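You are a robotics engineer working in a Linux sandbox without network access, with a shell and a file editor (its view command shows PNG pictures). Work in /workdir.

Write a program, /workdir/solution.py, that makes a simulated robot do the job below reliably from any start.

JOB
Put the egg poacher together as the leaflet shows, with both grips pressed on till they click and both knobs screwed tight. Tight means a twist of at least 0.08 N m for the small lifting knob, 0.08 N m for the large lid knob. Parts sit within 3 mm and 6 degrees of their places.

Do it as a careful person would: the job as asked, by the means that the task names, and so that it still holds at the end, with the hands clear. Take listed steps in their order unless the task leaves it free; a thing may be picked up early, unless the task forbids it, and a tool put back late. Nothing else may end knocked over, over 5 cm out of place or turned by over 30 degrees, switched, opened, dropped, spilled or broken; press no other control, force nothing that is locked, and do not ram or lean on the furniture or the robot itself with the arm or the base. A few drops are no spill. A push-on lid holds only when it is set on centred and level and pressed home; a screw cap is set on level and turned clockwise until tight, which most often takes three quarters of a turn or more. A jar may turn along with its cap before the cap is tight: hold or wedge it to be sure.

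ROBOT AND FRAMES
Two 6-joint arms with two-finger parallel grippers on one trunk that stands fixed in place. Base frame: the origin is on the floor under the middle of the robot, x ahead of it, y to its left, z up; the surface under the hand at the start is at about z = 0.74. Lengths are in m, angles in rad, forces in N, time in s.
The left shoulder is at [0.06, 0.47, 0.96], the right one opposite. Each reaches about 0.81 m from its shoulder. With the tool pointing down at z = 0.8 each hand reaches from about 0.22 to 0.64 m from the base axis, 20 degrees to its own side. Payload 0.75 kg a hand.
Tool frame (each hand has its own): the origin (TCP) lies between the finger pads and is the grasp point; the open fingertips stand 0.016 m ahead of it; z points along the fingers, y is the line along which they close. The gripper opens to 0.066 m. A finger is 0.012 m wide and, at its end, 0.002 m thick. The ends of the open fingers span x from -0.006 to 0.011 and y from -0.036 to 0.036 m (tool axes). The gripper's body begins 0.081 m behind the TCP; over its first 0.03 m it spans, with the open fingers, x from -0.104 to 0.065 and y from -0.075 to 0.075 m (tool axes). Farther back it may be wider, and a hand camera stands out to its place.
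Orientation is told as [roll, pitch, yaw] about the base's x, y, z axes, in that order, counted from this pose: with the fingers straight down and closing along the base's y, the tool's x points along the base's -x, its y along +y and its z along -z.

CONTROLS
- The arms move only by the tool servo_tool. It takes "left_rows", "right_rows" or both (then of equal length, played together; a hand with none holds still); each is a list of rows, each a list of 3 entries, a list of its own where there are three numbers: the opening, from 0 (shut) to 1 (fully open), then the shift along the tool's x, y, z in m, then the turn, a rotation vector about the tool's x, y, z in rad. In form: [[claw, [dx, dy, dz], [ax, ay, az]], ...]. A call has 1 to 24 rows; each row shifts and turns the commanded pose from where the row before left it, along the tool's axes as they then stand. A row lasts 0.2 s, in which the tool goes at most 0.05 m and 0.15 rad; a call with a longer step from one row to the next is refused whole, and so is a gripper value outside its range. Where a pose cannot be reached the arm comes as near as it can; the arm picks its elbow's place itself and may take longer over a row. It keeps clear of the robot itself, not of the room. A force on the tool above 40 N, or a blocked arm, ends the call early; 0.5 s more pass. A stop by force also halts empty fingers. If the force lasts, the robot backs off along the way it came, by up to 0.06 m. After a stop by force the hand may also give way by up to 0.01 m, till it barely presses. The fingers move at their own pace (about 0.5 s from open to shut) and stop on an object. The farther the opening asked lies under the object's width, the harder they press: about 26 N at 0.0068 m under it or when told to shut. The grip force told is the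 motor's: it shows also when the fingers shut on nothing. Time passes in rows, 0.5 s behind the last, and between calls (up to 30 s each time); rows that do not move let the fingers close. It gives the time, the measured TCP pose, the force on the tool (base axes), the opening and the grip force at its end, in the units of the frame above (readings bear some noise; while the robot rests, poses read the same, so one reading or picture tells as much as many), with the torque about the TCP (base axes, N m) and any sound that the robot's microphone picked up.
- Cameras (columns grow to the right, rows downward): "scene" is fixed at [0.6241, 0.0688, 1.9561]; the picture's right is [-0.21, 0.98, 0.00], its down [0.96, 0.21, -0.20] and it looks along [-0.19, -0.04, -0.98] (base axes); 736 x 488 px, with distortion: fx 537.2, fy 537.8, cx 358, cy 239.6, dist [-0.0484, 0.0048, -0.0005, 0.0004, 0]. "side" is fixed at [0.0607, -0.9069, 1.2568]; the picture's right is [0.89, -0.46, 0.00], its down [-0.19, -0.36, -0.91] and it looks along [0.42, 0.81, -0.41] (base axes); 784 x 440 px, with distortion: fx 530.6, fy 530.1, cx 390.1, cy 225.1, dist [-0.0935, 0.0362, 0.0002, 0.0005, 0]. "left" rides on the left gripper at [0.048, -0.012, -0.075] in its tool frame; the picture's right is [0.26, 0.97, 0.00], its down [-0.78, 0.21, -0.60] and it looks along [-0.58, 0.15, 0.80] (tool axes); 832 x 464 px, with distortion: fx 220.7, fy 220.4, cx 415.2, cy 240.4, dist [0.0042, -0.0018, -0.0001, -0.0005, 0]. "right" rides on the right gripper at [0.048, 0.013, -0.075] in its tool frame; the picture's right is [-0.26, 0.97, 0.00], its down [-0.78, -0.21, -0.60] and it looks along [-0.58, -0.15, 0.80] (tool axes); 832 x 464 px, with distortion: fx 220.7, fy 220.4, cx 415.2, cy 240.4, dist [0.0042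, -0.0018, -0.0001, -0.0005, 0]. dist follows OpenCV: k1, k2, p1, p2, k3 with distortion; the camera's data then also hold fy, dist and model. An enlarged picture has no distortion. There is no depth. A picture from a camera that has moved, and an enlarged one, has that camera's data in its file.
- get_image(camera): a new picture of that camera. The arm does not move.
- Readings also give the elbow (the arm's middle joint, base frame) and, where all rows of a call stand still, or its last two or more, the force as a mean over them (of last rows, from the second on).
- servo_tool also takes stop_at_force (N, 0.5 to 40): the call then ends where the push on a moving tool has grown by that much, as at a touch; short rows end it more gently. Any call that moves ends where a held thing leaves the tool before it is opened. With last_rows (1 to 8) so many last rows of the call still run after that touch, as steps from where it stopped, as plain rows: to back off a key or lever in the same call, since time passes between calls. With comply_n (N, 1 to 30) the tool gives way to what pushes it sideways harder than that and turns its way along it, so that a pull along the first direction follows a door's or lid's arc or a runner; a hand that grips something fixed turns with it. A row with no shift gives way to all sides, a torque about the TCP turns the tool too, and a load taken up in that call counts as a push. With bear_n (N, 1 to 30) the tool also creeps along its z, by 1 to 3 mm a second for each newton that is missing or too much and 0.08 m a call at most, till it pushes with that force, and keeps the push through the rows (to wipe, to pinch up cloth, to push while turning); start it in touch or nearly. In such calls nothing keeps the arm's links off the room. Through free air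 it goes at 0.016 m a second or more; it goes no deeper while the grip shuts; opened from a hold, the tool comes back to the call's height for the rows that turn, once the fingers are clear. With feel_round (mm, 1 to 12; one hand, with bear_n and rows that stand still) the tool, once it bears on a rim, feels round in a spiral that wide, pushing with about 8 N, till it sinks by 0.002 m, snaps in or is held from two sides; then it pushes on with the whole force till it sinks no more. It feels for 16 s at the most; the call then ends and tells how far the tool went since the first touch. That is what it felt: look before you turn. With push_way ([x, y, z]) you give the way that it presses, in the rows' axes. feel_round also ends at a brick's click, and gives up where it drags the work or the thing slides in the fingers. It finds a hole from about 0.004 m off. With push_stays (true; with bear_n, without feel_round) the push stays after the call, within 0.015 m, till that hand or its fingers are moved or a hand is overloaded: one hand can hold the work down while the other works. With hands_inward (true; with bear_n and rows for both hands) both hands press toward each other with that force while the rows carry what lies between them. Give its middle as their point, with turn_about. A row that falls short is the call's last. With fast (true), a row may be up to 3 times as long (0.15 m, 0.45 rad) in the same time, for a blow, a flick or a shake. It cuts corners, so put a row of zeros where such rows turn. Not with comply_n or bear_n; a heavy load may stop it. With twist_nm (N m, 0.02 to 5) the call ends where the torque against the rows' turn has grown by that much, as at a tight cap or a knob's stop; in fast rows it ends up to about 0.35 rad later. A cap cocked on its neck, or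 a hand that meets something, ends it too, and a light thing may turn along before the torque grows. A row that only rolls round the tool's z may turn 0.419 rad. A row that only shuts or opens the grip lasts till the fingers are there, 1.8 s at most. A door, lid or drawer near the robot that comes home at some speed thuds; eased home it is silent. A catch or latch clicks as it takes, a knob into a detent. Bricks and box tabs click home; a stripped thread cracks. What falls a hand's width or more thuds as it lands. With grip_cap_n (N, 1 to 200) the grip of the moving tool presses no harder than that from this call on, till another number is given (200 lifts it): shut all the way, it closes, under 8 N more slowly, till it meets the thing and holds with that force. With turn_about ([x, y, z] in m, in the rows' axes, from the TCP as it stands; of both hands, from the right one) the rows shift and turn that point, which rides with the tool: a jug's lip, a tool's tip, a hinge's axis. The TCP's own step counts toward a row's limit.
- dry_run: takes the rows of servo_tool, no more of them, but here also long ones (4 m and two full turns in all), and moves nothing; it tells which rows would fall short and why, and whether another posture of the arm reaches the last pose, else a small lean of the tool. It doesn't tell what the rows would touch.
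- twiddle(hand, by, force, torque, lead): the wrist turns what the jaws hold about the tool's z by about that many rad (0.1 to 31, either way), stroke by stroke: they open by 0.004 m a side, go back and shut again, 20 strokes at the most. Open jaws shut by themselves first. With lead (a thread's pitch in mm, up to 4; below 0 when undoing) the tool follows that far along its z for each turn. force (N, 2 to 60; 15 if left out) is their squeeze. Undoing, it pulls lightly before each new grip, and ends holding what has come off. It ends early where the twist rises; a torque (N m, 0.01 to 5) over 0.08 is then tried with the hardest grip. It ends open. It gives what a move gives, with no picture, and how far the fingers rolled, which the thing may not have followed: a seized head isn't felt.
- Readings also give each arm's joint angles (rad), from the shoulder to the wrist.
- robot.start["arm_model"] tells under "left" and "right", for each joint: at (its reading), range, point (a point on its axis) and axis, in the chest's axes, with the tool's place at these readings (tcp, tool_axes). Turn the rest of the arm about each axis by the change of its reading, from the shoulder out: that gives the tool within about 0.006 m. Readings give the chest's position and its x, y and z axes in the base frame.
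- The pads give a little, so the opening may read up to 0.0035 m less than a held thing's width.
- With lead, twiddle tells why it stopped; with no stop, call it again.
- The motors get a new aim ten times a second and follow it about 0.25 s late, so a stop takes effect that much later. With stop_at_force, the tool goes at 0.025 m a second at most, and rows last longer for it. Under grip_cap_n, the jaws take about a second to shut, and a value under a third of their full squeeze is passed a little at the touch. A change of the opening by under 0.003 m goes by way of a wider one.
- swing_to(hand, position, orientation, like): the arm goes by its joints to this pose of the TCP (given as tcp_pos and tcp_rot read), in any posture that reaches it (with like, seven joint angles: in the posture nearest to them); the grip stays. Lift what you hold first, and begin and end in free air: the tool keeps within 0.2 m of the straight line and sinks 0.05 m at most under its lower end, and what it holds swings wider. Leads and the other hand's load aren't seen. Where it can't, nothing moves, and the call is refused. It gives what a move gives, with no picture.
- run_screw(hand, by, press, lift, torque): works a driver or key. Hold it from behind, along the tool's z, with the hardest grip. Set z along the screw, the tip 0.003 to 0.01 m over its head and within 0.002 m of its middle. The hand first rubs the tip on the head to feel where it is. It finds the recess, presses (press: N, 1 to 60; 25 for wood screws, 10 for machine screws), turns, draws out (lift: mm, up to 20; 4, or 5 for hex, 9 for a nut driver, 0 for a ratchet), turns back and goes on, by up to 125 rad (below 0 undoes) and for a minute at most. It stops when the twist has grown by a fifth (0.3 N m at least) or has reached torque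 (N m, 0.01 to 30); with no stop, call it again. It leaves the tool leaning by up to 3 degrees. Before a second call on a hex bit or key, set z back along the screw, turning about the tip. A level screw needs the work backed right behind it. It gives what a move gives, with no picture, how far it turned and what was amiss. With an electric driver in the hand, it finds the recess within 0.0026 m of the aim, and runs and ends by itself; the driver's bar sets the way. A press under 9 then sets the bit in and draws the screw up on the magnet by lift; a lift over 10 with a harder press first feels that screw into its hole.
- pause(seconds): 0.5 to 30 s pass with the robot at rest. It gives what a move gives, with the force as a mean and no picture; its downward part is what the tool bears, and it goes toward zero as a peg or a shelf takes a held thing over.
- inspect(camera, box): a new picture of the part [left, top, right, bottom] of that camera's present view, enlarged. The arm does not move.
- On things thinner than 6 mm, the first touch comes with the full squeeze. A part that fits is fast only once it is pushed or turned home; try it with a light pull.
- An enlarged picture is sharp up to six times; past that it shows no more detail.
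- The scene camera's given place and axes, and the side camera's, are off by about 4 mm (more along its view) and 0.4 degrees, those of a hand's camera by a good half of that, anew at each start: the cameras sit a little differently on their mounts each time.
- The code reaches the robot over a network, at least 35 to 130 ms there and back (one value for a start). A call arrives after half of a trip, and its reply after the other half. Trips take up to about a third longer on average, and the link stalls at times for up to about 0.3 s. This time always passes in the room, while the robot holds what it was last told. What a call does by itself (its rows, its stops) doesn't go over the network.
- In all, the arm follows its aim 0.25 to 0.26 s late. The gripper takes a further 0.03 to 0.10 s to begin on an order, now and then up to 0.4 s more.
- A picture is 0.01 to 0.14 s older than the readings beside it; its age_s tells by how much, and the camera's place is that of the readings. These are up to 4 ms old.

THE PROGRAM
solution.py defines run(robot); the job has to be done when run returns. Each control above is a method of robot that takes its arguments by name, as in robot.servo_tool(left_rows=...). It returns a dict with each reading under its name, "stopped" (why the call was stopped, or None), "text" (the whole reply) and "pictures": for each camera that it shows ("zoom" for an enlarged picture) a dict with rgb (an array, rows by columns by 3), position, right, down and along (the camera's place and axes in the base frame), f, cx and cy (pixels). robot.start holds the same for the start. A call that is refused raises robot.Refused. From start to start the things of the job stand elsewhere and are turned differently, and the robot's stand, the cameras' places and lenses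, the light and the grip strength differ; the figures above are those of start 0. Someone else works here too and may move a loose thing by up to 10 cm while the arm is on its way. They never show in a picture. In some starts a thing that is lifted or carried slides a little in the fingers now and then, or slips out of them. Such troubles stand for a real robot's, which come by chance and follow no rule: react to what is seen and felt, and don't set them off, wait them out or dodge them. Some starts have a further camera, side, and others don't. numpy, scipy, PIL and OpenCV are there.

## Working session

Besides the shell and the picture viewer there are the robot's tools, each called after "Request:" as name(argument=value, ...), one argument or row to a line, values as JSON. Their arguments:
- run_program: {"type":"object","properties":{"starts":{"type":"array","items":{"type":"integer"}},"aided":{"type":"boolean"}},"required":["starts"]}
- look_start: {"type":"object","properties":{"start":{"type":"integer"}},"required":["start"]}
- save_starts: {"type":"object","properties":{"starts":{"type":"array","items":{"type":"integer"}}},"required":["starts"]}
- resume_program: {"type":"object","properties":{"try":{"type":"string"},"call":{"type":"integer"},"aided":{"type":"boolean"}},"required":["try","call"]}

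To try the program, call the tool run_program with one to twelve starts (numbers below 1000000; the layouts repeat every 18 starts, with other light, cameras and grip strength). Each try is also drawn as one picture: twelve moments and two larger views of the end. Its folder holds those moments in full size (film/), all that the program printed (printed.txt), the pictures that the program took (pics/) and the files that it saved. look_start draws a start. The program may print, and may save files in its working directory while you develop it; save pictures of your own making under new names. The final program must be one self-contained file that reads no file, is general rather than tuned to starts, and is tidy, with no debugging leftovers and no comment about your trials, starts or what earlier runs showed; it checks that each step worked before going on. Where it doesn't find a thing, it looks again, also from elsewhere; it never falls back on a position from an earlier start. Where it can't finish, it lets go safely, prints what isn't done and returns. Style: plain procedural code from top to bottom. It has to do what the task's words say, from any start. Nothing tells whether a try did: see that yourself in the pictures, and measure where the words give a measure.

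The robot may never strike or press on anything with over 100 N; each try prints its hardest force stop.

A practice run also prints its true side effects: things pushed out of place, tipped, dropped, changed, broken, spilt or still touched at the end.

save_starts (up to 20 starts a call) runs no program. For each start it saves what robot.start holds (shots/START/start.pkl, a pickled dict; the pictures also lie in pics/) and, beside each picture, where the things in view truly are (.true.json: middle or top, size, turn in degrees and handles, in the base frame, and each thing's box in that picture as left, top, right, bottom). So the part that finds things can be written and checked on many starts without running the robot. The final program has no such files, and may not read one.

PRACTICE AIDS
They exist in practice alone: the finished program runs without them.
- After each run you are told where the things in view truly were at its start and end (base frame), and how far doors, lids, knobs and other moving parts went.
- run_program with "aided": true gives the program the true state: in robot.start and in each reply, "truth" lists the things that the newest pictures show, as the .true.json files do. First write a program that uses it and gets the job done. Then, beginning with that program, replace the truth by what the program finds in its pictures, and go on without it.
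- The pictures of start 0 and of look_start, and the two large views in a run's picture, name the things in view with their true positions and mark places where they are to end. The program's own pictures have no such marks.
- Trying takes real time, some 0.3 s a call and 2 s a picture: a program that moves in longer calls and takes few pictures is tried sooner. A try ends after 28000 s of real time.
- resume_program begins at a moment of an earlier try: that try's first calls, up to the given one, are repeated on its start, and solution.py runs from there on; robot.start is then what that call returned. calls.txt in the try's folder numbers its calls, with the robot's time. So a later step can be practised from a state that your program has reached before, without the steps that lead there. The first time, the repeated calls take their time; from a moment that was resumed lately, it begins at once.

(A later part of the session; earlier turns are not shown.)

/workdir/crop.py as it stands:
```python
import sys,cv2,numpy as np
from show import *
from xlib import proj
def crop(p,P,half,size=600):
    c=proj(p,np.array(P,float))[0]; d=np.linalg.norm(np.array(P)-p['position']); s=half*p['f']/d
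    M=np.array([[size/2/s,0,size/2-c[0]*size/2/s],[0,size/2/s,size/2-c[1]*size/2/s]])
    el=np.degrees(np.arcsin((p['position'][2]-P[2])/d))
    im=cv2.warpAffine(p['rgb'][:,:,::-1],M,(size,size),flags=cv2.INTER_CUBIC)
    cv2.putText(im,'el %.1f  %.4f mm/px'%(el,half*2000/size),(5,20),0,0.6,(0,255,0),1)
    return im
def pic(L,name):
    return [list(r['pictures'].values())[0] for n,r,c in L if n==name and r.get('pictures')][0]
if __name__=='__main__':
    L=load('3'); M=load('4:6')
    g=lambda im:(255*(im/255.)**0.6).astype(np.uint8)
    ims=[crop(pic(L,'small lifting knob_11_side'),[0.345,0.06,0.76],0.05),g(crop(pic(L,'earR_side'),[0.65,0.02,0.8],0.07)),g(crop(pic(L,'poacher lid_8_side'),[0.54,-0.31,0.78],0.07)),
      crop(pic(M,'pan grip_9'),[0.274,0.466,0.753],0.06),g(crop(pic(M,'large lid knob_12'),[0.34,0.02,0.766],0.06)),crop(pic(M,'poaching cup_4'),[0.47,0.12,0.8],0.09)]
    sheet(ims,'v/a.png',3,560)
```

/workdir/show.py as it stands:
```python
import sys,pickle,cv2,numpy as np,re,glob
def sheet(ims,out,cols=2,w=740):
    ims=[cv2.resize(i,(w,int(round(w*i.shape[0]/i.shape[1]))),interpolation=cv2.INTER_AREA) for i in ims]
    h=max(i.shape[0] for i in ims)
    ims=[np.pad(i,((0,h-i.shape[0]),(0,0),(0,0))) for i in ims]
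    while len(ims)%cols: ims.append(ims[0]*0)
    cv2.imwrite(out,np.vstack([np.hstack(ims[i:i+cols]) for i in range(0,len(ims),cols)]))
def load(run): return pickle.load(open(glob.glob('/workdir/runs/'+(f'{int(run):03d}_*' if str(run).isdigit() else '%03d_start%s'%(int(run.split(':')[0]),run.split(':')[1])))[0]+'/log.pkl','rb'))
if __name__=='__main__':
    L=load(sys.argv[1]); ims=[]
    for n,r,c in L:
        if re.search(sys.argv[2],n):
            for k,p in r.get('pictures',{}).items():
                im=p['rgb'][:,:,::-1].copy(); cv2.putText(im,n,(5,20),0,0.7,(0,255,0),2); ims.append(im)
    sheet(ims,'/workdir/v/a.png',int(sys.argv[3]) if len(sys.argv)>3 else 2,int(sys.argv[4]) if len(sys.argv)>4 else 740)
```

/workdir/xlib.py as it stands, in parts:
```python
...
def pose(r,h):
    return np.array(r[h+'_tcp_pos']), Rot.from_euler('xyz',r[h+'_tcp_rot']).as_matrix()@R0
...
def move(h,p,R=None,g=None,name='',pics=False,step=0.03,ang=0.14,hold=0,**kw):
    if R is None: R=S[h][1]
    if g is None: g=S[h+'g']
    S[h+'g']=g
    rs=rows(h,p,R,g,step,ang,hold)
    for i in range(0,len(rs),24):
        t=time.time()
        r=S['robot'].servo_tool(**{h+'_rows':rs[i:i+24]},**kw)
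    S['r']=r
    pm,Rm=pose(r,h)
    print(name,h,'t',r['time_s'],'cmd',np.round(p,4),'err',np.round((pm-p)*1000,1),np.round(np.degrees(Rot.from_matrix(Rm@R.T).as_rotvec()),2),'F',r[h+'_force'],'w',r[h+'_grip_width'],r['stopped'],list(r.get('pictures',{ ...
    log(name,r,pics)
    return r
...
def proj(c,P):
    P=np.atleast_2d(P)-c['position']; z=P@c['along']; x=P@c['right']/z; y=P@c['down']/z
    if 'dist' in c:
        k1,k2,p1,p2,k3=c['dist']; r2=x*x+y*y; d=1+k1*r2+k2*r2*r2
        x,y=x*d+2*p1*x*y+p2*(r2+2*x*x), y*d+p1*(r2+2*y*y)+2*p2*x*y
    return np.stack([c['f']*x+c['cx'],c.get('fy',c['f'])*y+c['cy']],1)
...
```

View /workdir/v/a.png

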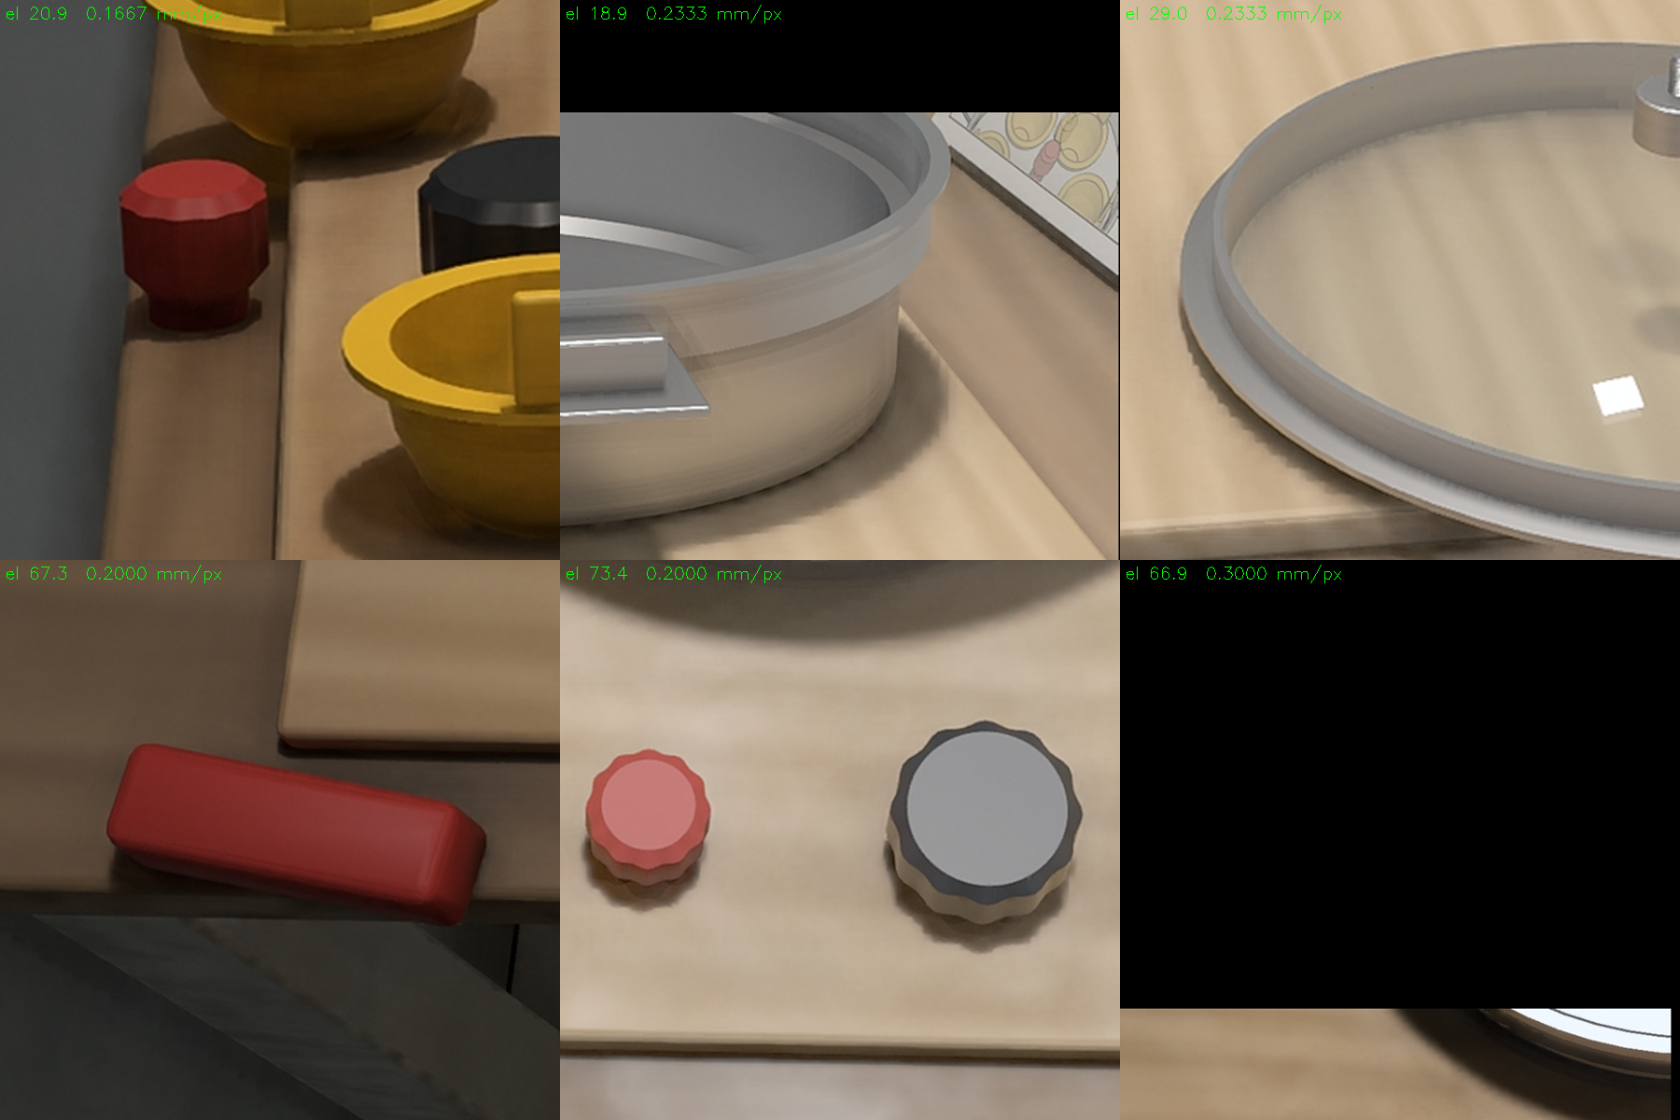

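```bash
cd /workdir; cat > fing.py <<'E'
import numpy as np,cv2,pickle
from show import *
out={}
for run in('4:5','4:6','4:0'):
    L=load(run)
    for h in('left','right'):
        G={}
        for n,r,c in L:
            if r.get('cam')==h: G.setdefault(round(r['last'][h+'_grip_width'],2),[]).append((r['last'][h+'_grip_width'],r['pictures'][h]))
        for k,v in G.items():
            A=np.array([p['rgb'] for w,p in v]); im=A.mean(0)
            p={a:b for a,b in v[0][1].items() if a!='rgb'}
            out[run,h,k]=(np.mean([w for w,_ in v]),im.astype(np.float32),p)
            print(run,h,k,len(v),np.round([np.min([w for w,_ in v]),np.max([w for w,_ in v])],4),p['f'],p['cx'],p['cy'],p['dist'])
    del L
pickle.dump(out,open('fing.pkl','wb'))
ims=[]
for k in(0.07,0.03,0.0):
    for h in('left','right'):
        im=out['4:6',h,k][1]; im=(255*(im/160).clip(0,1)**0.5).astype(np.uint8)[:,:,::-1].copy()
        for x in range(0,832,50): cv2.line(im,(x,120),(x,128),(0,255,0)); cv2.putText(im,str(x),(x,140),0,0.35,(0,255,0))
        for y in range(150,464,50): cv2.line(im,(0,y),(8,y),(0,255,0)); cv2.putText(im,str(y),(10,y),0,0.35,(0,255,0))
        ims.append(im[120:])
sheet(ims,'v/a.png',2,832)
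E
python3 fing.py
```

```text
4:5 left 0.07 26 [0.0655 0.0662] 220.7 415.2 240.4 [ 0.0042 -0.0018 -0.0001 -0.0005  0.    ]
4:5 left 0.03 13 [0.0259 0.027 ] 220.7 415.2 240.4 [ 0.0042 -0.0018 -0.0001 -0.0005  0.    ]
4:5 left 0.0 13 [0.     0.0002] 220.7 415.2 240.4 [ 0.0042 -0.0018 -0.0001 -0.0005  0.    ]
4:5 right 0.07 26 [0.0656 0.0661] 220.7 415.2 240.4 [ 0.0042 -0.0018 -0.0001 -0.0005  0.    ]
4:5 right 0.03 13 [0.0257 0.0268] 220.7 415.2 240.4 [ 0.0042 -0.0018 -0.0001 -0.0005  0.    ]
4:5 right 0.0 13 [0.     0.0004] 220.7 415.2 240.4 [ 0.0042 -0.0018 -0.0001 -0.0005  0.    ]
4:6 left 0.07 26 [0.0656 0.0661] 220.7 415.2 240.4 [ 0.0042 -0.0018 -0.0001 -0.0005  0.    ]
4:6 left 0.03 13 [0.0257 0.0269] 220.7 415.2 240.4 [ 0.0042 -0.0018 -0.0001 -0.0005  0.    ]
4:6 left 0.0 13 [0.     0.0004] 220.7 415.2 240.4 [ 0.0042 -0.0018 -0.0001 -0.0005  0.    ]
4:6 right 0.07 26 [0.0656 0.0662] 220.7 415.2 240.4 [ 0.0042 -0.0018 -0.0001 -0.0005  0.    ]
4:6 right 0.03 13 [0.0256 0.0271] 220.7 415.2 240.4 [ 0.0042 -0.0018 -0.0001 -0.0005  0.    ]
4:6 right 0.0 13 [0.     0.0002] 220.7 415.2 240.4 [ 0.0042 -0.0018 -0.0001 -0.0005  0.    ]
4:0 left 0.07 26 [0.0654 0.0658] 220.7 415.2 240.4 [ 0.0042 -0.0018 -0.0001 -0.0005  0.    ]
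4:0 left 0.03 13 [0.0259 0.0267] 220.7 415.2 240.4 [ 0.0042 -0.0018 -0.0001 -0.0005  0.    ]
4:0 left 0.0 13 [0.     0.0002] 220.7 415.2 240.4 [ 0.0042 -0.0018 -0.0001 -0.0005  0.    ]
4:0 right 0.07 26 [0.0655 0.066 ] 220.7 415.2 240.4 [ 0.0042 -0.0018 -0.0001 -0.0005  0.    ]
4:0 right 0.03 13 [0.0258 0.027 ] 220.7 415.2 240.4 [ 0.0042 -0.0018 -0.0001 -0.0005  0.    ]
4:0 right 0.0 13 [0.     0.0002] 220.7 415.2 240.4 [ 0.0042 -0.0018 -0.0001 -0.0005  0.    ]
```

View /workdir/v/a.png

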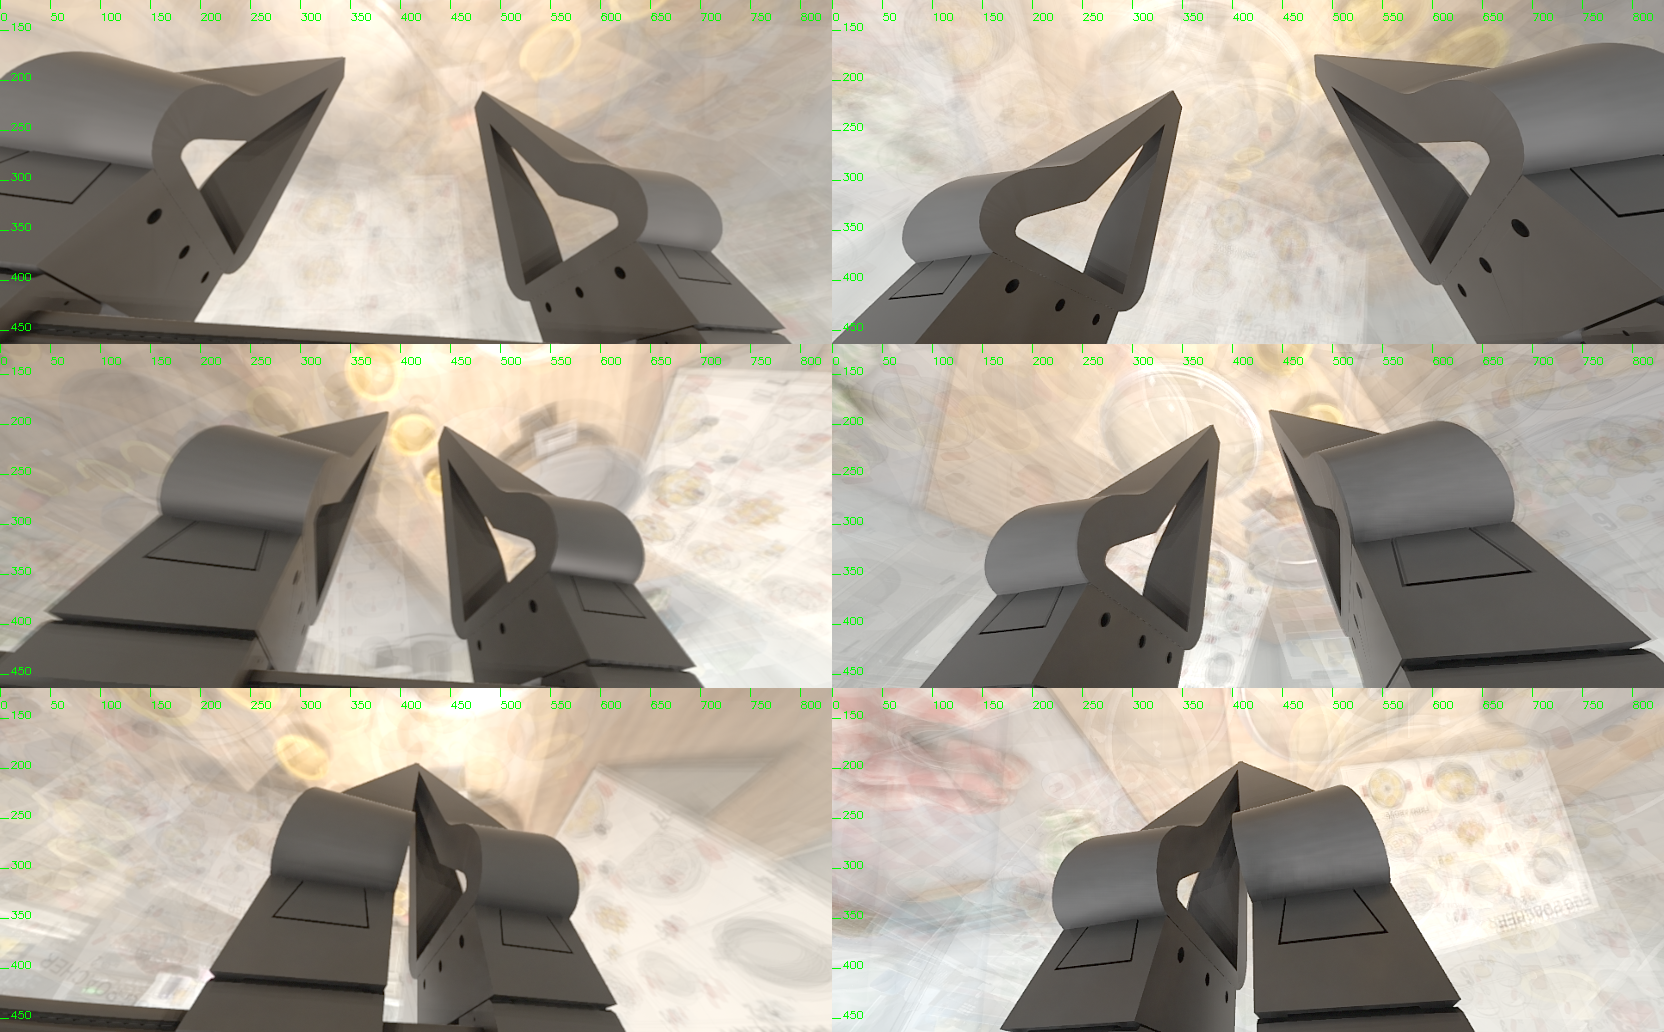

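```bash
cd /workdir; cat > tri.py <<'E'
import numpy as np,pickle
from xlib import *
from scipy.optimize import least_squares
np.set_printoptions(precision=4,suppress=True)
for h in('left','right'):
    A=[]
    for s in range(18):
        d=pickle.load(open(f'shots/{s}/start.pkl','rb')); p,R=pose(d,h); c=d['pictures'][h]
        A.append(np.r_[R.T@(c['position']-p),R.T@c['right'],R.T@c['down'],R.T@c['along'],c['f'],c['cx']])
    print(h,np.mean(A,0),np.std(A,0))
    if h=='left': m=np.mean(A,0); cam=dict(position=m[:3],right=m[3:6],down=m[6:9],along=m[9:12],f=220.7,cx=415.2,cy=240.4)
P={'A':[(-33,344,177),(33,483,211),(-13.2,388,187),(13.2,444,202),(.01,417,195)],
'B':[(-33,345,196),(33,475,225),(-13.2,389,203),(13.2,438,217)],
'C':[(-33,255,216),(33,570,281),(13.2,497,266),(.01,448,256)],
'D':[(-33,245,382),(33,508,405),(13.2,451,400)],
'Ein':[(-33,153,288),(33,638,360),(-13.2,302,312),(13.2,550,346)],
'Eout':[(33,712,372),(-13.2,163,290),(13.2,632,358),(-.01,272,309),(.01,570,350)],
'Fin':[(-13.2,256,408),(13.2,587,436),(-.01,383,419),(.01,491,427)],
'Fout':[(-13.2,47,386),(13.2,697,444),(-.01,209,403),(.01,616,437)]}
for k,v in P.items():
    f=lambda X:np.concatenate([proj(cam,np.array([X[0],np.sign(w)*X[1]+w,X[2]])/1000)[0]-[a,b] for w,a,b in v])
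    r=least_squares(f,[0,0,-20.]); print(k,r.x.round(1),np.abs(r.fun).max().round(1))
E
python3 tri.py; python3 - <<'E'
import sys; sys.path.insert(0,'/workdir')
from crop import *
L=load('4:5'); g=lambda im:(255*(im/130.).clip(0,1)**0.6).astype(np.uint8)
sheet([g(crop(pic(L,n),[0.35,-0.3,1.095],0.125,750)) for n in('hand0','hand1')],'/workdir/v/a.png',2,750)
E
```

```text
left [  0.0479  -0.0125  -0.0743   0.2559   0.9667   0.0001  -0.7759   0.2054
  -0.5965  -0.5767   0.1526   0.8026 220.7    415.2   ] [0.0006 0.0007 0.0002 0.0009 0.0002 0.0011 0.0006 0.001  0.0008 0.0008
 0.001  0.0006 0.     0.    ]
right [  0.0476   0.0127  -0.0751  -0.2561   0.9667   0.      -0.7757  -0.2055
  -0.5967  -0.5768  -0.1528   0.8025 220.7    415.2   ] [0.0005 0.0004 0.0001 0.0008 0.0002 0.0013 0.0005 0.0011 0.0005 0.0006
 0.0009 0.0004 0.     0.    ]
A [ 4.6  0.6 22.5] 1.7
B [-2.6 -0.8 19.7] 1.8
C [ 16.7   4.7 -34.3] 6.1
D [-32.    8.4 -47.5] 2.1
Ein [ 15.4   8.9 -53.4] 1.8
Eout [ 16.   26.4 -53.9] 5.4
Fin [ 14.3   8.1 -65.7] 9.4
Fout [ 15.7  26.8 -65.8] 8.6
```

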